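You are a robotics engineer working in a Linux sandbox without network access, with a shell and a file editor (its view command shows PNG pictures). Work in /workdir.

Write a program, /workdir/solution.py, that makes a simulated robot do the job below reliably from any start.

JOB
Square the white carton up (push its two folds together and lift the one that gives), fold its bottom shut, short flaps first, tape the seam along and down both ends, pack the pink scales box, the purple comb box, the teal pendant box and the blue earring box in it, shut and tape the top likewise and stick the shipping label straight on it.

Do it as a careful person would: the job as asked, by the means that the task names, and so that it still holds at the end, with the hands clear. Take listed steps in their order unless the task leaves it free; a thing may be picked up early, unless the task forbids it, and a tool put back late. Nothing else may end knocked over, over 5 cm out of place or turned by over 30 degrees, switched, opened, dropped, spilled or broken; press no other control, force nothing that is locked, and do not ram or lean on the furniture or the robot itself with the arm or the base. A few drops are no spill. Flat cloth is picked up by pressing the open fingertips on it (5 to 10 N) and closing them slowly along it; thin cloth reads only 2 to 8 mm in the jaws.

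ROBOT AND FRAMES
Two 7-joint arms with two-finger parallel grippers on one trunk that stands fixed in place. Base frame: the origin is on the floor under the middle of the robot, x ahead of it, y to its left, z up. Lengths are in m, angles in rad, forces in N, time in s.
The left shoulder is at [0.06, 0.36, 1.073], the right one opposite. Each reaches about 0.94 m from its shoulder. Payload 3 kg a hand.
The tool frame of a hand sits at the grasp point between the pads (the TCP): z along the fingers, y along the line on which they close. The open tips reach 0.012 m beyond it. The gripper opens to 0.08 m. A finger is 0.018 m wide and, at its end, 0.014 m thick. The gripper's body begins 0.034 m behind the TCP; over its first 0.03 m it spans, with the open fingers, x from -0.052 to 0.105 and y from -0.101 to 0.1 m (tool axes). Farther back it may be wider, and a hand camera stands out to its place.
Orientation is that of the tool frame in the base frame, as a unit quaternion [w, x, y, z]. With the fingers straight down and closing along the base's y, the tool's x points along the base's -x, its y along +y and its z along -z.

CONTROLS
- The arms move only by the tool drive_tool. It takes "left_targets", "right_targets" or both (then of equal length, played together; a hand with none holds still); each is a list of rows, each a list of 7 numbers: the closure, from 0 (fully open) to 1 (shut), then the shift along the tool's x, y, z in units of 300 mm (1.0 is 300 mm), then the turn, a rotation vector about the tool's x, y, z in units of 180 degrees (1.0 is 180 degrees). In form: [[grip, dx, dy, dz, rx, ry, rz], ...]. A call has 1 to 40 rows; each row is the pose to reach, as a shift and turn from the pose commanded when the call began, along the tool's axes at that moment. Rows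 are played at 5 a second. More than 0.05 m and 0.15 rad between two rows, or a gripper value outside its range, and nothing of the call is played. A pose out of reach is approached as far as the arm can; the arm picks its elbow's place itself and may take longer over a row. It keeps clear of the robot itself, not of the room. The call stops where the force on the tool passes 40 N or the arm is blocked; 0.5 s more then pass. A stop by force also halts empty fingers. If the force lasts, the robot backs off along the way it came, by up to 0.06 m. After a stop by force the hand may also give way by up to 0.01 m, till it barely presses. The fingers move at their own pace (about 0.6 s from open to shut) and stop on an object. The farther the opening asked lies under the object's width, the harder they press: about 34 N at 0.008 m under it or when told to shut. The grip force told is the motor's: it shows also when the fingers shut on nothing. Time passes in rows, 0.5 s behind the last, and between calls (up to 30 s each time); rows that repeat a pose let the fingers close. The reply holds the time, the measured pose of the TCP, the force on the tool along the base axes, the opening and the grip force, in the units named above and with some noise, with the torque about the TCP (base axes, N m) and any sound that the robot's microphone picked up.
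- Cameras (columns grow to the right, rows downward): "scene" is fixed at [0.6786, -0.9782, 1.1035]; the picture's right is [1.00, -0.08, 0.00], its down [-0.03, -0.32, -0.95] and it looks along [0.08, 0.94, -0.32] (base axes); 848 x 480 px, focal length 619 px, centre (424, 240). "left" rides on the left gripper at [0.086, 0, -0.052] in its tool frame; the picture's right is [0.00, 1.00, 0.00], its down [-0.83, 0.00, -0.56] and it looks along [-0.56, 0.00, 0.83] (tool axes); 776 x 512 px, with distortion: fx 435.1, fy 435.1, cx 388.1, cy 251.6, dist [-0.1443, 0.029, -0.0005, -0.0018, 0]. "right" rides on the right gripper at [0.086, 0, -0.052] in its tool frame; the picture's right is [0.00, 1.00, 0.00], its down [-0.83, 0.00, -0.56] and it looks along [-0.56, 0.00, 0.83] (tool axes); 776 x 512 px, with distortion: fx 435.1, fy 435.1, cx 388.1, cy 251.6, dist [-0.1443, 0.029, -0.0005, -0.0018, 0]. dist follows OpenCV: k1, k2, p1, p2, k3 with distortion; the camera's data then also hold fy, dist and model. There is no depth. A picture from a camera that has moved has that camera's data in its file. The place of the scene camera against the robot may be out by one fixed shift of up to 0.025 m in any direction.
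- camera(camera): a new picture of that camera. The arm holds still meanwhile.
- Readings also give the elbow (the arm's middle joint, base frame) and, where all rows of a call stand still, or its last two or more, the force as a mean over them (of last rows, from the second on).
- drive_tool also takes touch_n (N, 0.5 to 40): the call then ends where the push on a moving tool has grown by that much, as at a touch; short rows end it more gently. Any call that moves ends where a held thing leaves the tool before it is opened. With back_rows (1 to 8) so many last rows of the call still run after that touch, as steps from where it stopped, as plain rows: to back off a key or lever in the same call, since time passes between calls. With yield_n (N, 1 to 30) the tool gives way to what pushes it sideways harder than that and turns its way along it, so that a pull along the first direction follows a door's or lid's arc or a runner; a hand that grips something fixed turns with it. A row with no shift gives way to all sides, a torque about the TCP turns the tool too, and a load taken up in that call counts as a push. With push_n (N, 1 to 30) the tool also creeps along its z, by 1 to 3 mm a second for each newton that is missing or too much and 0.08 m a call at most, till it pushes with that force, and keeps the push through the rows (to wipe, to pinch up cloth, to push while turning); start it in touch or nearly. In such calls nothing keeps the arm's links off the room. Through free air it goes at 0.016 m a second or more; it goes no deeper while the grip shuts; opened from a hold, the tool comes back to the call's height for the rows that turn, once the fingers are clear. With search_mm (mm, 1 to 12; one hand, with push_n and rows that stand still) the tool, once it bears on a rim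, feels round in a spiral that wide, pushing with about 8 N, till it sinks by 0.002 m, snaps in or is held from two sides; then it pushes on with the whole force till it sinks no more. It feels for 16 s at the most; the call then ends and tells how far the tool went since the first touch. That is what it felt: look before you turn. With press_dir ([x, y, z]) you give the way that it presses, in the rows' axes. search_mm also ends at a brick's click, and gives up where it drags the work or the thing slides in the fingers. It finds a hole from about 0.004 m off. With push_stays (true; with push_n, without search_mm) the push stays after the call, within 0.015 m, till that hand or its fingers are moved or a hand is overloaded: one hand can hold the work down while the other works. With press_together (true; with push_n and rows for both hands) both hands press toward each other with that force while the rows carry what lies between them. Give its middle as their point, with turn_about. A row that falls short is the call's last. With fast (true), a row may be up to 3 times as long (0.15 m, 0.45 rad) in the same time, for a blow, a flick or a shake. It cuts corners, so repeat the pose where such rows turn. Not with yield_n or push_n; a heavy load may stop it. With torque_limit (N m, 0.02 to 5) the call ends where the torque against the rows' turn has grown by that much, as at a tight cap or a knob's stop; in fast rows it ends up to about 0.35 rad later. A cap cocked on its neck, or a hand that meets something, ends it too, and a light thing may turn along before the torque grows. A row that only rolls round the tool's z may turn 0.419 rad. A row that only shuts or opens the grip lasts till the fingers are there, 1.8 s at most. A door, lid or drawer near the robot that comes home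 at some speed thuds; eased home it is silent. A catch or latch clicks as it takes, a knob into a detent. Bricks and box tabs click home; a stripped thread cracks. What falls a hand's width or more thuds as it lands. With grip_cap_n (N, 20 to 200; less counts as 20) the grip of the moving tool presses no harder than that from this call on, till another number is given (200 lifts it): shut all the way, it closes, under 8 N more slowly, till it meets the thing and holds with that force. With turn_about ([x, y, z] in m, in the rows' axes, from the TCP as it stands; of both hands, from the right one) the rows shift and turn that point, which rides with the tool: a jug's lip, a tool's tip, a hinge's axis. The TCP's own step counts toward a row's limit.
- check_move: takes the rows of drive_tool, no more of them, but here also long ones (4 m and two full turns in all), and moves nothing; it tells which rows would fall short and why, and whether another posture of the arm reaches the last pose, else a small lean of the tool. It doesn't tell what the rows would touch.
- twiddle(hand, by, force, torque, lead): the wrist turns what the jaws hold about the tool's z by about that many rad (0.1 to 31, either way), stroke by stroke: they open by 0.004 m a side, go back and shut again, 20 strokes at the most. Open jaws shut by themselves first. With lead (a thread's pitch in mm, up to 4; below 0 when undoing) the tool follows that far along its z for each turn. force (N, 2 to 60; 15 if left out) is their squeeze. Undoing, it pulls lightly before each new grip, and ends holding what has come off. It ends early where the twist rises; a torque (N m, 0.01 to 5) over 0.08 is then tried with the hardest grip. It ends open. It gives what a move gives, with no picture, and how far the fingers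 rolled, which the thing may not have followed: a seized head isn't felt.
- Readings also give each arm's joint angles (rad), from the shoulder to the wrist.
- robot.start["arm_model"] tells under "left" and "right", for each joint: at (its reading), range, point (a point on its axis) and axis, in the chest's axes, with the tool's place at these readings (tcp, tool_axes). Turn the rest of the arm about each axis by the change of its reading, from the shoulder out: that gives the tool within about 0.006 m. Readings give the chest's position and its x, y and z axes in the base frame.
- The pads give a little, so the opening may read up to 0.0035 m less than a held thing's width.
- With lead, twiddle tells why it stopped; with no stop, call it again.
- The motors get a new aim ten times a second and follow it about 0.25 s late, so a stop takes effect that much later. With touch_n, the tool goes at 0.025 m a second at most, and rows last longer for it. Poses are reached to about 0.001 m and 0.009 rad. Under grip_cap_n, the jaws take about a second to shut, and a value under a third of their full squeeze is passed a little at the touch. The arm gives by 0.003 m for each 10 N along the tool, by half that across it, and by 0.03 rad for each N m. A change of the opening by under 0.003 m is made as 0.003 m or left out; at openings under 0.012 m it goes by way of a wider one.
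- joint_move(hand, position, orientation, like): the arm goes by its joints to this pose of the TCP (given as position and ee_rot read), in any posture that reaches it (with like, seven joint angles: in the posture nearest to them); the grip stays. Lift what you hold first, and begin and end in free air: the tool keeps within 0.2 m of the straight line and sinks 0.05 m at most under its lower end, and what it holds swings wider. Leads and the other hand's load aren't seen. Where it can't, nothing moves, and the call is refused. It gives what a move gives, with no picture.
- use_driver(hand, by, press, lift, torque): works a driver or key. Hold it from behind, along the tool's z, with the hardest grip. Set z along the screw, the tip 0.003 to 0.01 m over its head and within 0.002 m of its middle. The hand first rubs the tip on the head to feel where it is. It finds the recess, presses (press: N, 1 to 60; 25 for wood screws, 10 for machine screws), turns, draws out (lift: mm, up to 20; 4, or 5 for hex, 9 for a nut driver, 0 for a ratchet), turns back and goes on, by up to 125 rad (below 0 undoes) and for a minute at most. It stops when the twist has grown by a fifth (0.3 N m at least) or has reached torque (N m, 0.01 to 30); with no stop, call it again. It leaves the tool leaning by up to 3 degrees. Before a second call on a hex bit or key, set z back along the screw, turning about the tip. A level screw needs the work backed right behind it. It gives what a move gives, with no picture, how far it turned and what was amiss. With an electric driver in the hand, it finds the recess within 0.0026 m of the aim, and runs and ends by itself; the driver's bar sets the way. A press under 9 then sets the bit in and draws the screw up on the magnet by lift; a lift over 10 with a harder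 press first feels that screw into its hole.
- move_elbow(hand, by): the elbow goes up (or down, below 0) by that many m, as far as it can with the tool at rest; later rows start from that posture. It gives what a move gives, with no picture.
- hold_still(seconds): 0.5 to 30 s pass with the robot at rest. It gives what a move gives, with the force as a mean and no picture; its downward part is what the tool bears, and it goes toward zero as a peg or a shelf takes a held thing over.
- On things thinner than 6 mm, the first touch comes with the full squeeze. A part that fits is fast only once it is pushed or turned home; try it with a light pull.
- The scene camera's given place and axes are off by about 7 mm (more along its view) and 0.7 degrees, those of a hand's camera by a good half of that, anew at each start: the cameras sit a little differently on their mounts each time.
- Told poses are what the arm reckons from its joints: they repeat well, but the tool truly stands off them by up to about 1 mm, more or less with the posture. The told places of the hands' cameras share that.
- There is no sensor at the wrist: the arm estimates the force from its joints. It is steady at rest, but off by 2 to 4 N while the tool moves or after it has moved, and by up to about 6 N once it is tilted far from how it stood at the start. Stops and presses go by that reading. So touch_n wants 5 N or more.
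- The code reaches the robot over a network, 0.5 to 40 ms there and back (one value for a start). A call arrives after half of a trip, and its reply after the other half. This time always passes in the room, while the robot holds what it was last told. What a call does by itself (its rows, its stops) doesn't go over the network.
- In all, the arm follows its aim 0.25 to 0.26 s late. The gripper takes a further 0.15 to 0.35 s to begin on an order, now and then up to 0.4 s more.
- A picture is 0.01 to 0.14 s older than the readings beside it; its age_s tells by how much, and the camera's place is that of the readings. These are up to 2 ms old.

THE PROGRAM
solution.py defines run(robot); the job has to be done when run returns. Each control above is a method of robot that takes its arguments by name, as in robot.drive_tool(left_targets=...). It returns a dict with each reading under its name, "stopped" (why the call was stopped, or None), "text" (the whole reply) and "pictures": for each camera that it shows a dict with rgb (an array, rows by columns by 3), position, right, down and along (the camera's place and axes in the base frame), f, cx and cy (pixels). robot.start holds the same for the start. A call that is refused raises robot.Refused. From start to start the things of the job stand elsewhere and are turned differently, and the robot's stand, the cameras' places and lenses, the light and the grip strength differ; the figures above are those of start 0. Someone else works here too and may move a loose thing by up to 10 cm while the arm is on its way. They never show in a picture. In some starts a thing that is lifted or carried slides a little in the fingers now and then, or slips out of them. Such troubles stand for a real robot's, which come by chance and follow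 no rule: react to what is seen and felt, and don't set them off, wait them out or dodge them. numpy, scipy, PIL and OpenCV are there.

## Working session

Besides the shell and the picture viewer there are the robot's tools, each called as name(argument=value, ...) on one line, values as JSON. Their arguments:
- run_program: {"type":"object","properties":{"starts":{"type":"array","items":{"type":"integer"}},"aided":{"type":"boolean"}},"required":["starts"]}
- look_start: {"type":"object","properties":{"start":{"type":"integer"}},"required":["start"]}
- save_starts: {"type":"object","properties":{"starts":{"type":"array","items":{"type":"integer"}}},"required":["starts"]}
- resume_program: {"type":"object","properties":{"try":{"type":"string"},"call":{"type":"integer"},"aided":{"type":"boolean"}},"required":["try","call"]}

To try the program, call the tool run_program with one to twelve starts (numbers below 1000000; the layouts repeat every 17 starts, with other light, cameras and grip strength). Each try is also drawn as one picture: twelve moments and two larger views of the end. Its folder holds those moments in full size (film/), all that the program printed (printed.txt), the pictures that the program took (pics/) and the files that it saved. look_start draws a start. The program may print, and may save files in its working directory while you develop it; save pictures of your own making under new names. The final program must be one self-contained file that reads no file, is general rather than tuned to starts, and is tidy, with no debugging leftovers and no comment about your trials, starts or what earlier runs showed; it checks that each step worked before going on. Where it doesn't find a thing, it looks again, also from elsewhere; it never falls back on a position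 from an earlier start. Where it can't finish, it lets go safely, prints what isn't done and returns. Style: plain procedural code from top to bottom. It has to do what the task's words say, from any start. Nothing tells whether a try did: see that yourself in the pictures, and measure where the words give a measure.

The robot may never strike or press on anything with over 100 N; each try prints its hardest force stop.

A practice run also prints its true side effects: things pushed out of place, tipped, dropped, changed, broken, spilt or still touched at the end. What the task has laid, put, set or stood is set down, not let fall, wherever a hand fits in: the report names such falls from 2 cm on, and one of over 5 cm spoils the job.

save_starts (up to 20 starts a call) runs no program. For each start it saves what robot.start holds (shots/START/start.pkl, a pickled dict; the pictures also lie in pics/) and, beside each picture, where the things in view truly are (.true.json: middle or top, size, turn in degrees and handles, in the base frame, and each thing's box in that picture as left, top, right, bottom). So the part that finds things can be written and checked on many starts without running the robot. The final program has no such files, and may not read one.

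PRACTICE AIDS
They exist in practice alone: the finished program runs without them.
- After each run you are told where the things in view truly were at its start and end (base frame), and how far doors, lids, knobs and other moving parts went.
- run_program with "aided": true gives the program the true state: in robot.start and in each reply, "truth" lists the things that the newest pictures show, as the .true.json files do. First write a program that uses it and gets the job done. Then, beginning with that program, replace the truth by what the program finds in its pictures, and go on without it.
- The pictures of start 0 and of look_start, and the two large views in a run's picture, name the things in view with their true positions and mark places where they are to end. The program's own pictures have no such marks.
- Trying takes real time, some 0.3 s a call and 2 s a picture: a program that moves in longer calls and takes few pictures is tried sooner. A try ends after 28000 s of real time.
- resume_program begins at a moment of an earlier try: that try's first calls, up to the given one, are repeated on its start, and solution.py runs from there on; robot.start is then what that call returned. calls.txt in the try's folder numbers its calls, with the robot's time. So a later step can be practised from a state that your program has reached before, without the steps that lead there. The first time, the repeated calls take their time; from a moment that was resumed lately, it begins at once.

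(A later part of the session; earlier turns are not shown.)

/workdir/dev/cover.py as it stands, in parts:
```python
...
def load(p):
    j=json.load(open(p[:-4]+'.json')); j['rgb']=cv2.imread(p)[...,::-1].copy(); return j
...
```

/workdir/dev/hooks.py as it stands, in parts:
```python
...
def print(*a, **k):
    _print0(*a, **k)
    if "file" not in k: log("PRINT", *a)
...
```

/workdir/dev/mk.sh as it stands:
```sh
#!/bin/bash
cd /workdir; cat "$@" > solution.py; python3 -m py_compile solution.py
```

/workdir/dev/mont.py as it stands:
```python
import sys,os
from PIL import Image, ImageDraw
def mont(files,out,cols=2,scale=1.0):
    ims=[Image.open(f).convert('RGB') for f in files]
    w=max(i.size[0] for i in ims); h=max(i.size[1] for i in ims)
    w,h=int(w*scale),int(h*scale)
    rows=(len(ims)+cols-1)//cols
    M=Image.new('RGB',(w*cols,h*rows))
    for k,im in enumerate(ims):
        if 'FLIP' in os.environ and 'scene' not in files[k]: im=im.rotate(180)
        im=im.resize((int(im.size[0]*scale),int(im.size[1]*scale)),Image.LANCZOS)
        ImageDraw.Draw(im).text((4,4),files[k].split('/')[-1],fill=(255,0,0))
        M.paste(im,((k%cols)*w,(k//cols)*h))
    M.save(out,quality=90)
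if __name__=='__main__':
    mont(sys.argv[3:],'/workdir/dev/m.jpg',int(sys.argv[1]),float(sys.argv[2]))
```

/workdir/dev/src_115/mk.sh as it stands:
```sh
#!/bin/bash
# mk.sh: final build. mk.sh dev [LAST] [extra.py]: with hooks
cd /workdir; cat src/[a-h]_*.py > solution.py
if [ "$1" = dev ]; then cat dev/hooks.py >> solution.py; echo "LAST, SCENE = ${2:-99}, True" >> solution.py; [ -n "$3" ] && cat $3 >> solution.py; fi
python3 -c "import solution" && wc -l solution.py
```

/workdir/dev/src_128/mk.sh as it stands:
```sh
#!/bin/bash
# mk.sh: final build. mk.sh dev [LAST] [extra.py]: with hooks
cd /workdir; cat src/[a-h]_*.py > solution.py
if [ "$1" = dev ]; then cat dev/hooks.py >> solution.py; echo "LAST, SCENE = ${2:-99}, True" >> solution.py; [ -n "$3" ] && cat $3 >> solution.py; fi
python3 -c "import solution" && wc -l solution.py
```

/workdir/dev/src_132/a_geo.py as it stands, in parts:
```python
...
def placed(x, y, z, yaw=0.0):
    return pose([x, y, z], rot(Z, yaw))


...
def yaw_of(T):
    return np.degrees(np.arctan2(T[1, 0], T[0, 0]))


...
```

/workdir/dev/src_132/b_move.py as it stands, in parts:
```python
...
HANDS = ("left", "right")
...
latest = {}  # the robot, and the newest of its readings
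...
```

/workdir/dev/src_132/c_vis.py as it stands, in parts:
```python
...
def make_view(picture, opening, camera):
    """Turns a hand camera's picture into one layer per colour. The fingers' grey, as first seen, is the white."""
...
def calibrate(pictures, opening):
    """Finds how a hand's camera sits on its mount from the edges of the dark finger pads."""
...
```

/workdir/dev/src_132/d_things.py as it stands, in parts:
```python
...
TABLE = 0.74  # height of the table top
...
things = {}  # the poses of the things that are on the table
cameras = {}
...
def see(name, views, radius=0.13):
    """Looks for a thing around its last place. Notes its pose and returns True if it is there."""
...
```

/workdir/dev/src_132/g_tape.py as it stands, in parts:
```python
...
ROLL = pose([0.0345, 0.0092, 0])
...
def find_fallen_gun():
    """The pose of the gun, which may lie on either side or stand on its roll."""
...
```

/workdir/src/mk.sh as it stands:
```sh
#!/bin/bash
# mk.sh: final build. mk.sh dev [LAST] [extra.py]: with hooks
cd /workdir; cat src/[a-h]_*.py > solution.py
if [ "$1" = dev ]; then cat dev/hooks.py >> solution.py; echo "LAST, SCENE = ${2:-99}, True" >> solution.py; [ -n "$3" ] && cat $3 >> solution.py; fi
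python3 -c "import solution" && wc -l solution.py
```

```bash
cd /workdir; ls runs/132_start101 runs/132_start101/film; cat dev/hooks.py; grep -l "cannot get at the tape gun\|left where it fell" runs/*/printed.txt; grep -c "slipped out" runs/*/printed.txt | grep -v ":0" | tr '\n' ' '
```

```text
runs/132_start101:
calls.txt
film
film.png
pics
printed.txt
solution.py

runs/132_start101/film:
00_0s.png
01_36s.png
02_57s.png
03_88s.png
04_112s.png
05_132s.png
06_169s.png
07_200s.png
08_254s.png
09_322s.png
10_379s.png
11_470s.png


# ======================= development hooks =======================
import sys, json, pickle, glob, time, traceback
LOG = open("log.txt", "w"); CK = open("ck.pkl", "wb"); D = {"n": 0, "calls": 0, "T": {}, "last": {}}
NAMES = {"pink": "pink scales box", "purple": "purple comb box", "teal": "teal pendant box", "blue": "blue earring box", "gun": "teal tape gun", "label": "shipping label"}
def log(*a): print(*a, file=LOG, flush=True)
def where():
    f = sys._getframe(2); out = []
    while f and f.f_code.co_name != "run":
        if f.f_code.co_name not in ("ask", "drive", "move", "move_both", "<listcomp>", "<lambda>", "<dictcomp>", "<genexpr>", "_ask", "_see", "_look", "_wrapped"): out.append(f)
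        f = f.f_back
    return "/".join(g.f_code.co_name for g in out[:2][::-1]) + ":%d" % (out[0].f_lineno if out else 0)
def carton_text(T):
    c = T.get("white carton")
    return "" if not c else "C%s y%s t%s %s" % (c["centre"], c["yaw"], c["tilt"], " ".join("%s=%d" % ("".join(w[0].upper() if w == "back" else w[0] for w in k.split()[2:4]), round(t["now"])) for k, t in sorted(T.items()) if "now" in t and abs(t["now"]) > 1.5 and k.split()[2:4] not in (["back", "wall"], ["right", "wall"])))
def truth_changes():
    T = D["T"] = {t["name"]: t for t in latest.get("truth") or []}; out = []
    now = {"carton": carton_text(T), **{k: "%s%s y%s t%s" % (k, T[n]["centre"], T[n]["yaw"], T[n]["tilt"]) for k, n in NAMES.items() if n in T}}
    for k, s in now.items():
        if s and D["last"].get(k) != s: out.append(s); D["last"][k] = s
    return "; ".join(out).replace(", ", " ").replace(" 0.", " .").replace("[0.", "[.").replace("-0.", "-.")
_ask0, _see0, _look0 = ask, see, look
def _ask(control, **a):
    D["calls"] += 1
    try: _ask0(control, **a)
    except Trouble as e: log("REFUSED", where(), e); raise
    ch = truth_changes()
    if control != "camera":
        hs = [h for h in HANDS if h + "_targets" in a] or HANDS
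        extra = [l[:140] for l in latest["text"].split("\n") if not l.startswith(("left_", "right_", "chest", "t:", "truth", "left joints", "right joints")) and l.strip()]
        extra = ["TOUCH" if "as much as was asked" in l else l for l in extra]
        log("%d t%.0f %s" % (D["calls"], latest["t"], where()), *["%s%s F%s T%.2f w%.1f e%.0f,%.0f" % (h[0], np.round(np.array(latest[h + "_position"]) * 1000).astype(int).tolist(), np.round(force(h)).astype(int).tolist(), latest[h + "_wrist_torque"][1], width(h) * 1000, latest[h + "_elbow"][1] * 100, latest[h + "_elbow"][2] * 100) for h in hs], *extra)
    if ch: log("     =", ch)
def _see(name, views, radius=0.13):
    t0 = time.process_time(); ok = _see0(name, views, radius); T = things[name]; t = D["T"].get(NAMES.get(name)); err = ""
    if t: err = "err %s %.0f" % (np.round((T[:3, 3] - t["centre"]) * 1000).astype(int), (yaw_of(T) - t["yaw"] + 45) % 90 - 45)
    log("   see", name, ok, "%.2f" % D.get("fit", 0), T[:2, 3].round(4), "%.1f" % yaw_of(T), err, "%.1fs" % (time.process_time() - t0))
    return ok
_search0 = search
def search(*a):
    r = _search0(*a); D["fit"] = r[1]; return r
def snap(cam, tag=""):
    ask("camera", camera=cam); keep(cam, tag)
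def keep(cam, tag):
    D["n"] += 1; p = latest["pictures"][cam]; nm = "v%03d_%s_%s" % (D["n"], cam, tag)
    cv2.imwrite(nm + ".png", p["rgb"][..., ::-1])
    json.dump({**{k: np.asarray(v).tolist() for k, v in p.items() if k != "rgb"}, "truth": latest.get("truth"), "hands": {h: tool(h).tolist() for h in HANDS}, "opening": width(cam) if cam in HANDS else 0, "things": {k: v.tolist() for k, v in things.items()}, "camera": {k: np.asarray(v).tolist() for k, v in cameras.get(cam, {}).items()}}, open(nm + ".json", "w"))
    log("   pic", nm)
def _look(hand):
    v = _look0(hand); keep(hand, where().split("/")[-1].split(":")[0]); return v
_refine0 = refine
def refine(views, model, *a):
    r = _refine0(views, model, *a)
    if sys._getframe(1).f_code.co_name == "<genexpr>": log("   fit %.2f" % r[1], r[0][:2, 3].round(4), "%.1f" % yaw_of(r[0]))
    return r
_print0 = print
def print(*a, **k):
    _print0(*a, **k)
    if "file" not in k: log("PRINT", *a)
_lc0 = locate_carton
def locate_carton(*a):
    K = _lc0(*a); T = D["T"]; log("   carton seen", K[:2, 3].round(4), "%.1f" % yaw_of(K)); return K
_sh0 = see_handle
def see_handle():
    r = _sh0(); g = D["T"].get("teal tape gun"); log("   handle", (r[0][:3, 3] * 1000).round(), r[0][2, 0].round(3), "plate %.0f" % (r[1] * 1000), g and (apply(inv(tool("right")), g["centre"]) * 1000).round()); return r
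ask, see, look = _ask, _see, _look
STATE = ("aims", "jaws", "things", "cameras", "models", "solids")
def run(robot):
    latest.update(robot.start, robot=robot); first = 0; t0 = time.time()
    for hand in HANDS: aims[hand], jaws[hand] = tool(hand), 0.08
    if latest["t"] > 0:
        best = None
        for f in sorted(glob.glob("/workdir/runs/%s/ck.pkl" % globals().get("FROM", "*"))):
            with open(f, "rb") as fh:
                while True:
                    try: e = pickle.load(fh)
                    except Exception: break
                    if abs(e["t"] - latest["t"]) < 20 and np.abs(np.array(e["at"]) - [latest[h + "_position"] for h in HANDS]).max() < 0.002 and (best is None or abs(e["t"] - latest["t"]) <= abs(best["t"] - latest["t"])): best = e
        first = best["step"]; D["calls"] = best["calls"]
        for k in STATE:
            if k in best: globals()[k].update(best[k])
    for number, (name, step) in list(enumerate(STEPS))[first:LAST]:
        pickle.dump({"step": number, "t": latest["t"], "calls": D["calls"], "at": [latest[h + "_position"] for h in HANDS], **{k: globals()[k] for k in STATE}}, CK); CK.flush()
        log("#### STEP %d %s at call %d t%.0f real %.0f" % (number, name, D["calls"], latest["t"], time.time() - t0))
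        try:
            if number and SCENE: snap("scene", "step%d" % number)
            step()
        except Trouble as trouble:
            log("TROUBLE", trouble, [(f.name, f.lineno) for f in traceback.extract_tb(trouble.__traceback__)][1:]); log([latest[h + "_joint angles"] for h in HANDS], [latest[h + "_elbow"] for h in HANDS]); print("TROUBLE", name, trouble)
            snap("scene", "trouble"); snap("left", "trouble"); snap("right", "trouble"); return
    snap("scene", "end"); log("DONE real %.0f" % (time.time() - t0))
_ff0 = find_fallen_gun
def find_fallen_gun():
    G = _ff0(); g = D["T"].get("teal tape gun"); log("FOUND", G[:3, 3].round(3), "yaw %.0f pitch %.0f up %.0f" % (yaw_of(G), -np.degrees(np.arcsin(G[2, 0])), G[2, 2]), g and (g["centre"], g["yaw"])); return G
_park0 = park
def park(hand):
    _park0(hand)
    if hand == "right": log("   joints", np.round(latest["right_joint angles"], 2))
runs/096_start45/printed.txt
runs/097_start45/printed.txt
runs/101_start67/printed.txt
runs/103_start47/printed.txt
runs/103_start8/printed.txt
runs/107_start45/printed.txt
runs/108_start74/printed.txt
runs/132_start101/printed.txt
runs/075_start8/printed.txt:1 runs/076_start8/printed.txt:2 runs/082_start10/printed.txt:1 runs/082_start3/printed.txt:1 runs/082_start8/printed.txt:3 runs/083_start16/printed.txt:1 runs/083_start5/printed.txt:1 runs/083_start8/printed.txt:1 runs/084_start20/printed.txt:1 runs/084_start9/printed.txt:1 runs/085_start38/printed.txt:1 runs/086_start47/printed.txt:2 runs/087_start51/printed.txt:4 runs/090_start44/printed.txt:1 runs/090_start8/printed.txt:1 runs/093_start3/printed.txt:1 runs/093_start47/printed.txt:1 runs/094_start57/printed.txt:1 runs/094_start61/printed.txt:2 runs/099_start45/printed.txt:1 runs/101_start67/printed.txt:1 runs/103_start47/printed.txt:1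 runs/103_start73/printed.txt:1 runs/103_start8/printed.txt:1 runs/107_start45/printed.txt:1 runs/109_start74/printed.txt:1 runs/115_start85/printed.txt:1 runs/125_start87/printed.txt:1 runs/126_start95/printed.txt:1 runs/132_start101/printed.txt:1 # NOTES (dev only)
```

```bash
cd /workdir; for r in 096_start45 097_start45 103_start47 103_start8 107_start45 108_start74; do echo $r; grep FOUND runs/$r/log.txt | tail -2; done; cat dev/kin.py | head -60
```

```text
096_start45
097_start45
FOUND [ 0.653 -0.355  0.79 ] yaw 180 pitch -20 up 0 ([0.655, -0.355, 0.789], 180.0)
FOUND [ 0.653 -0.355  0.79 ] yaw 180 pitch -20 up 0 ([0.655, -0.355, 0.789], 180.0)
103_start47
FOUND [ 0.8   -0.362  0.79 ] yaw -105 pitch -20 up 0 ([0.806, -0.356, 0.789], -106.0)
FOUND [ 0.8   -0.363  0.79 ] yaw -105 pitch -20 up 0 ([0.806, -0.356, 0.789], -106.0)
103_start8
FOUND [ 0.815 -0.552  0.79 ] yaw -172 pitch -20 up 0 None
FOUND [ 0.816 -0.552  0.79 ] yaw -173 pitch -20 up 0 None
107_start45
FOUND [ 0.858 -0.423  0.769] yaw 134 pitch -0 up 1 ([0.859, -0.424, 0.769], 134.0)
FOUND [ 0.73  -0.533  0.769] yaw 55 pitch -0 up 1 ([0.728, -0.534, 0.769], 54.0)
108_start74
FOUND [ 0.804 -0.492  0.79 ] yaw 168 pitch -20 up 0 ([0.807, -0.494, 0.789], 168.0)
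FOUND [ 0.804 -0.492  0.79 ] yaw 168 pitch -20 up 0 ([0.807, -0.494, 0.789], 168.0)
import numpy as np, pickle
from scipy.spatial.transform import Rotation as Rot
ST=pickle.load(open('/workdir/shots/0/start.pkl','rb')); AM=ST['arm_model']; CH=np.array([0,0,1.073])
def rod(a,t):
    K=np.array([[0,-a[2],a[1]],[a[2],0,-a[0]],[-a[1],a[0],0]]); return np.eye(3)+np.sin(t)*K+(1-np.cos(t))*K@K
M={h:dict(at=np.array(m['at']),rng=np.array(m['range']),pt=np.array(m['point'])+CH,ax=np.array([np.array(a)/np.linalg.norm(a) for a in m['axis']]),tcp=np.array(m['tcp'])+CH,R=Rot.from_matrix(np.array(m['tool_axes']).T).as_matrix()) for h,m in AM.items()}
def fk(h,q):
    m=M[h]; R=np.eye(3); t=np.zeros(3); P=[];A=[]
    for i in range(7):
        P.append(R@m['pt'][i]+t); A.append(R@m['ax'][i])
        Ri=rod(m['ax'][i],q[i]-m['at'][i]); t=t+R@(m['pt'][i]-Ri@m['pt'][i]); R=R@Ri
    T=np.eye(4); T[:3,:3]=R@m['R']; T[:3,3]=R@m['tcp']+t
    return T,np.array(P),np.array(A)
def ik(h,T,q,it=60,mid=0.0):
    m=M[h]; q=np.array(q,float); lo,hi=m['rng'].T
    for k in range(it):
        F,P,A=fk(h,q)
        e=np.r_[T[:3,3]-F[:3,3],0.3*Rot.from_matrix(T[:3,:3]@F[:3,:3].T).as_rotvec()]
        if np.linalg.norm(e)<2e-4 and k>2: break
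        J=np.vstack([np.cross(A,F[:3,3]-P).T,0.3*A.T])
        n=np.linalg.norm(e); e2=e*min(1,0.08/max(n,1e-9))
        w=np.ones(7)
        for _ in range(3):
            Jw=J*w; Ji=Jw.T@np.linalg.inv(Jw@Jw.T+1e-4*np.eye(6)); dq=w*(Ji@e2)
            bad=((q+dq<lo)|(q+dq>hi))&(w>0)
            if not bad.any(): break
            w[bad]=0
        s=(q-(lo+hi)/2)/((hi-lo)/2); g=-mid*s**5
        dq+=g-np.linalg.pinv(J,1e-3)@(J@g)
        q=np.clip(q+dq,lo,hi)
    return q,np.linalg.norm(e)
def between(A,B,s):
    w=Rot.from_matrix(A[:3,:3].T@B[:3,:3]).as_rotvec(); T=np.eye(4)
    T[:3,3]=A[:3,3]+s*(B[:3,3]-A[:3,3]); T[:3,:3]=A[:3,:3]@Rot.from_rotvec(s*w).as_matrix(); return T
def follow(h,Ts,q=None,verbose=True):
    q=M[h]['at'] if q is None else q; out=[]
    for T in Ts:
        A=fk(h,q)[0]; worst=0
        n=int(max(np.linalg.norm(A[:3,3]-T[:3,3])/0.05,Rot.from_matrix(A[:3,:3].T@T[:3,:3]).magnitude()/0.2))+1
        for i in range(n):
            q,e=ik(h,between(A,T,(i+1)/n),q,25,0.15); worst=max(worst,e)
        lo,hi=M[h]['rng'].T
        if verbose: print(h,np.round(T[:3,3],3),'err %.3f worst %.3f'%(e,worst),np.round(q,2),'margin %.2f j%d'%(np.minimum(q-lo,hi-q).min(),np.minimum(q-lo,hi-q).argmin()+1))
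        out.append((q,e))
    return out
if __name__=='__main__':
    print(fk('left',[0.298, 0.862, 0.077, 1.127, -0.065, 1.159, 0.374])[0])
    print(fk('right',[0.485, 0.585, -0.239, 1.733, -0.358, 0.215, 0.656])[0])
```

```bash
cd /workdir; cat > dev/g101.py <<'E'
exec(open('/workdir/dev/cover.py').read().split("if __name__")[0])
d='/workdir/runs/132_start101/pics/'
cams={h:calibrate([load(p) for p in sorted(glob.glob(d+'*_%s.png'%h))[:3]],0.08) for h in HANDS}
cameras.update(cams)
latest['chest position']=[0,0,1.073]
V=lambda n,h='right':make_view(load(d+'%03d_%s.png'%(n,h)),0.08,cams[h])
travel=lambda *a,**k:None
for ns in ((155,157,159),(173,175,177)):
    it=iter([V(n) for n in ns]); look=lambda h:next(it)
    _b=best_of
    try:
        G=find_fallen_gun(); print(G.round(3), (G@ROLL)[:3,3], yaw_of(G))
    except Trouble as e: print(e)
things['label']=placed(0.8,0.15,TABLE+0.075); print(see('label',[V(2,'left'),V(5,'left')],0.3), things['label'][:3,3], yaw_of(things['label']))
pickle.dump((G,things['label']),open('dev/g101.pkl','wb'))
E
python3 dev/g101.py; python3 dev/mont.py 2 0.9 runs/132_start101/film/{08_254s,09_322s}.png runs/132_start101/pics/000_scene.png runs/132_start101/film/11_470s.png
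```

```text
the tape gun is not to be seen
the tape gun is not to be seen
True [0.9079 0.1051 0.815 ] -30.356564679275245Traceback (most recent call last):
  File "/workdir/dev/g101.py", line 15, in <module>
    pickle.dump((G,things['label']),open('dev/g101.pkl','wb'))
                 ^
NameError: name 'G' is not defined
```

View /workdir/dev/m.jpg

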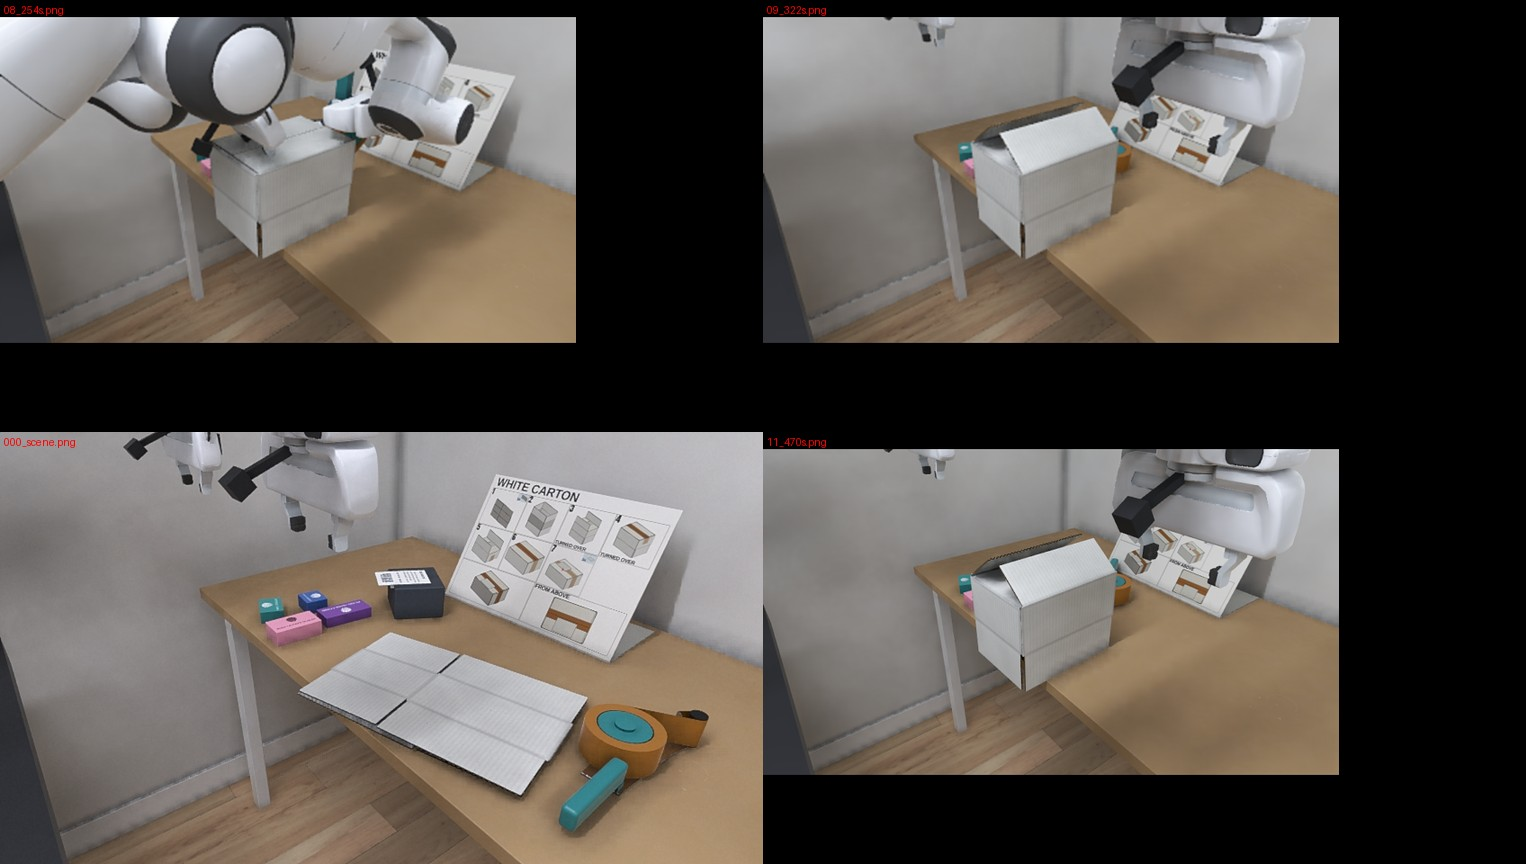

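```bash
cd /workdir; sed -i 's/((155,157,159),(173,175,177))/((173,175,177),(182,184,186),(191,193,195))/' dev/g101.py; python3 dev/g101.py; for f in $(grep -l "left the tool" runs/*/log.txt); do echo "$(dirname $f | cut -d/ -f2): $(grep -A14 -m1 'left the tool' $f | grep -o '^[0-9]* t[0-9]* [a-z_/]*:[0-9]* r\[[-0-9, ]*\]\|gun\[[-0-9. ]*\] y[-0-9.]* t[-0-9.]*' | sed -n '1p;$p' | tr '\n' ' ')"; done | grep gun; cat src/c_vis.py | sed -n '/^def search/,$p'
```

```text
the tape gun is not to be seen
the tape gun is not to be seen
[[-0.842  0.539  0.     0.965]
 [-0.539 -0.842  0.    -0.028]
 [ 0.     0.     1.     0.769]
 [ 0.     0.     0.     1.   ]] [ 0.9406 -0.0539  0.769 ] -147.37091660621212
True [0.9079 0.1051 0.815 ] -30.356564679275245
050_start9: 99 t216 tape_seam/lay_tape:902 r[694, -398, 1044] gun[.679 -.418 .769] y-79.0 t0 
059_start11: 148 t313 tape_seam/bring_gun:984 r[717, -430, 835] 158 t332 hover/travel:187 r[709, -469, 889] 
059_start8: 95 t208 tape_seam/bring_gun:984 r[717, -430, 839] 105 t228 hover/travel:187 r[717, -476, 889] 
072_start8: 98 t210 tape_seam/bring_gun:992 r[718, -429, 845] 108 t229 hover/travel:192 r[710, -474, 889] 
075_start8: 130 t262 return_gun/withdraw_gun:1011 r[722, -427, 946] 137 t276 locate/travel:192 r[641, -452, 1080] 
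082_start10: 145 t311 return_gun/withdraw_gun:1026 r[722, -426, 947] 155 t330 locate/travel:198 r[612, -378, 979] 
082_start3: 310 t658 return_gun/withdraw_gun:1025 r[412, -322, 1051] 319 t677 locate/travel:198 r[561, -320, 1100] 
082_start8: 157 t335 return_gun/put_gun_back:983 r[725, -524, 799] 164 t349 locate/travel:198 r[673, -534, 1080] 
083_start16: 148 t322 return_gun/withdraw_gun:1031 r[720, -426, 898] 158 t340 locate/travel:198 r[647, -422, 980] 
083_start5: 96 t217 tape_seam/bring_gun:1018 r[721, -425, 916] 106 t234 locate/travel:198 r[689, -435, 979] 
083_start8: 98 t217 tape_seam/bring_gun:1018 r[718, -429, 855] 108 t234 locate/travel:198 r[688, -465, 980] 
084_start20: 381 t795 tape_seam/bring_gun:1028 r[717, -430, 834] 388 t808 locate/travel:198 r[640, -473, 1080] 
085_start38: 155 t336 return_gun/put_gun_back:997 r[763, -503, 800] 165 t353 locate/travel:198 r[740, -501, 980] 
086_start47: 206 t446 tape_seam/bring_gun:1032 r[719, -428, 862] 216 t462 locate/travel:198 r[689, -457, 980] 
087_start51: 180 t394 tape_seam/bring_gun:1035 r[718, -429, 850] 189 t409 take_gun/grip:169 r[640, -471, 1080] 
090_start44: 108 t241 tape_seam/bring_gun:1035 r[718, -428, 871] 117 t256 take_gun/grip:169 r[640, -467, 1080] 
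093_start47: 772 t1603 tape_seam/bring_gun:1035 r[724, -433, 960] 779 t1619 locate/travel:198 r[641, -438, 1080] 
099_start45: 311 t829 go:1507 r[738, -458, 826] gun[.762 -.499 .769] y-79.0 t0 
103_start47: 640 t1321 return_gun/withdraw_gun:1086 r[739, -430, 945] 648 t1337 find_fallen_gun/travel:198 r[550, -280, 1080] 
103_start73: 342 t732 tape_seam/bring_gun:1071 r[740, -456, 875] 350 t748 find_fallen_gun/travel:198 r[550, -280, 1080] 
103_start8: 165 t340 return_gun/withdraw_gun:1085 r[744, -470, 960] 174 t360 travel/settle:177 r[550, -280, 1080] 
107_start45: 164 t390 free_gun/stand_gun_up:1278 r[742, -459, 966] 171 t403 find_fallen_gun/travel:202 r[720, -300, 1080] 
109_start74: 180 t446 free_gun/stand_gun_up:1289 r[736, -442, 828] gun[.736 -.494 .767] y-80.0 t174 
def search(views, model, middle, radius, yaws, step):
    """The best upright pose of the model within radius of middle, and how well it fits."""
    colour, points = model[0][:2]
    anchor = points.mean(0)
    offsets = np.arange(-radius, radius + 1e-6, step)
    spots = np.array([middle + x * X + y * Y + anchor[2] * Z for x in offsets for y in offsets])
    patch = np.array([[x, y, 0] for x in (-1, 0, 1) for y in (-1, 0, 1)]) * step * 1.5
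    filled = np.max([np.nan_to_num(sample(view, colour, spots[:, None] + patch)).mean(1) for view in views], axis=0)
    spots = spots[(filled > 0.3) | (norm((spots - middle)[:, :2], axis=1) < 2 * step)]
    turns = [rot(Z, yaw) for yaw in yaws]
    poses = np.array([pose(spot - R @ anchor, R) for spot in spots for R in turns])
    thinned = [(part[0], *(a[::max(1, len(a) // 80)] for a in part[1:])) for part in model]
    scores = np.concatenate([contrast(views, thinned, poses[i:i + 2000], step) for i in range(0, len(poses), 2000)])
    fits = []
    for _ in range(3):
        T = poses[scores.argmax()]
        fits.append(refine(views, model, T, step))
        scores[(norm(poses[:, :3, 3] - T[:3, 3], axis=1) < 2.5 * step) & (poses[:, :3, 0] @ T[:3, 0] > 0.9)] = -1
    return best_of(fits)


def calibrate(pictures, opening):
    """Finds how a hand's camera sits on its mount from the edges of the dark finger pads."""
    camera = {"mount": np.eye(4)}
    views = [make_view(picture, opening, camera) for picture in pictures]
    view = dict(views[0], pad=np.min([view["pad"] for view in views], axis=0))
    edges = [(np.multiply([x, opening / 2 + y, z], [1, side, 1]), first, second)
             for side in (1, -1) for k in np.linspace(0, 1, 6)
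             for x, y, z, first, second in ((0.0096, 0.003 + 0.004 * k, 0.0094, X, Z),
                                            (-0.008, 0.001 + 0.005 * k, -0.0056, -X, -Z),
                                            (0.0096, 0.0091, 0.012 * k - 0.0046, X, side * Y),
                                            (0.013 * k - 0.0062, 0.0083, -0.0056, -Z, side * Y))]
    pads = [("pad", *np.array(edges).transpose(1, 0, 2))]
    steps = np.arange(-0.0135, 0.014, 0.0015)
    poses = np.array([view["tool"] @ pose([x, y, z]) for x in steps for y in steps for z in steps])
    seen, _ = refine([view], pads, poses[contrast([view], pads, poses, 0.0015).argmax()], 0.0015, (0, 1, 2, 3))
    camera = {"mount": inv(seen) @ view["tool"]}
    make_view(pictures[0], opening, camera)
    return camera
```

```bash
cd /workdir; src/mk.sh; cmp solution.py dev/fallback_132.py && echo same
```

```text
1543 solution.py
same
```

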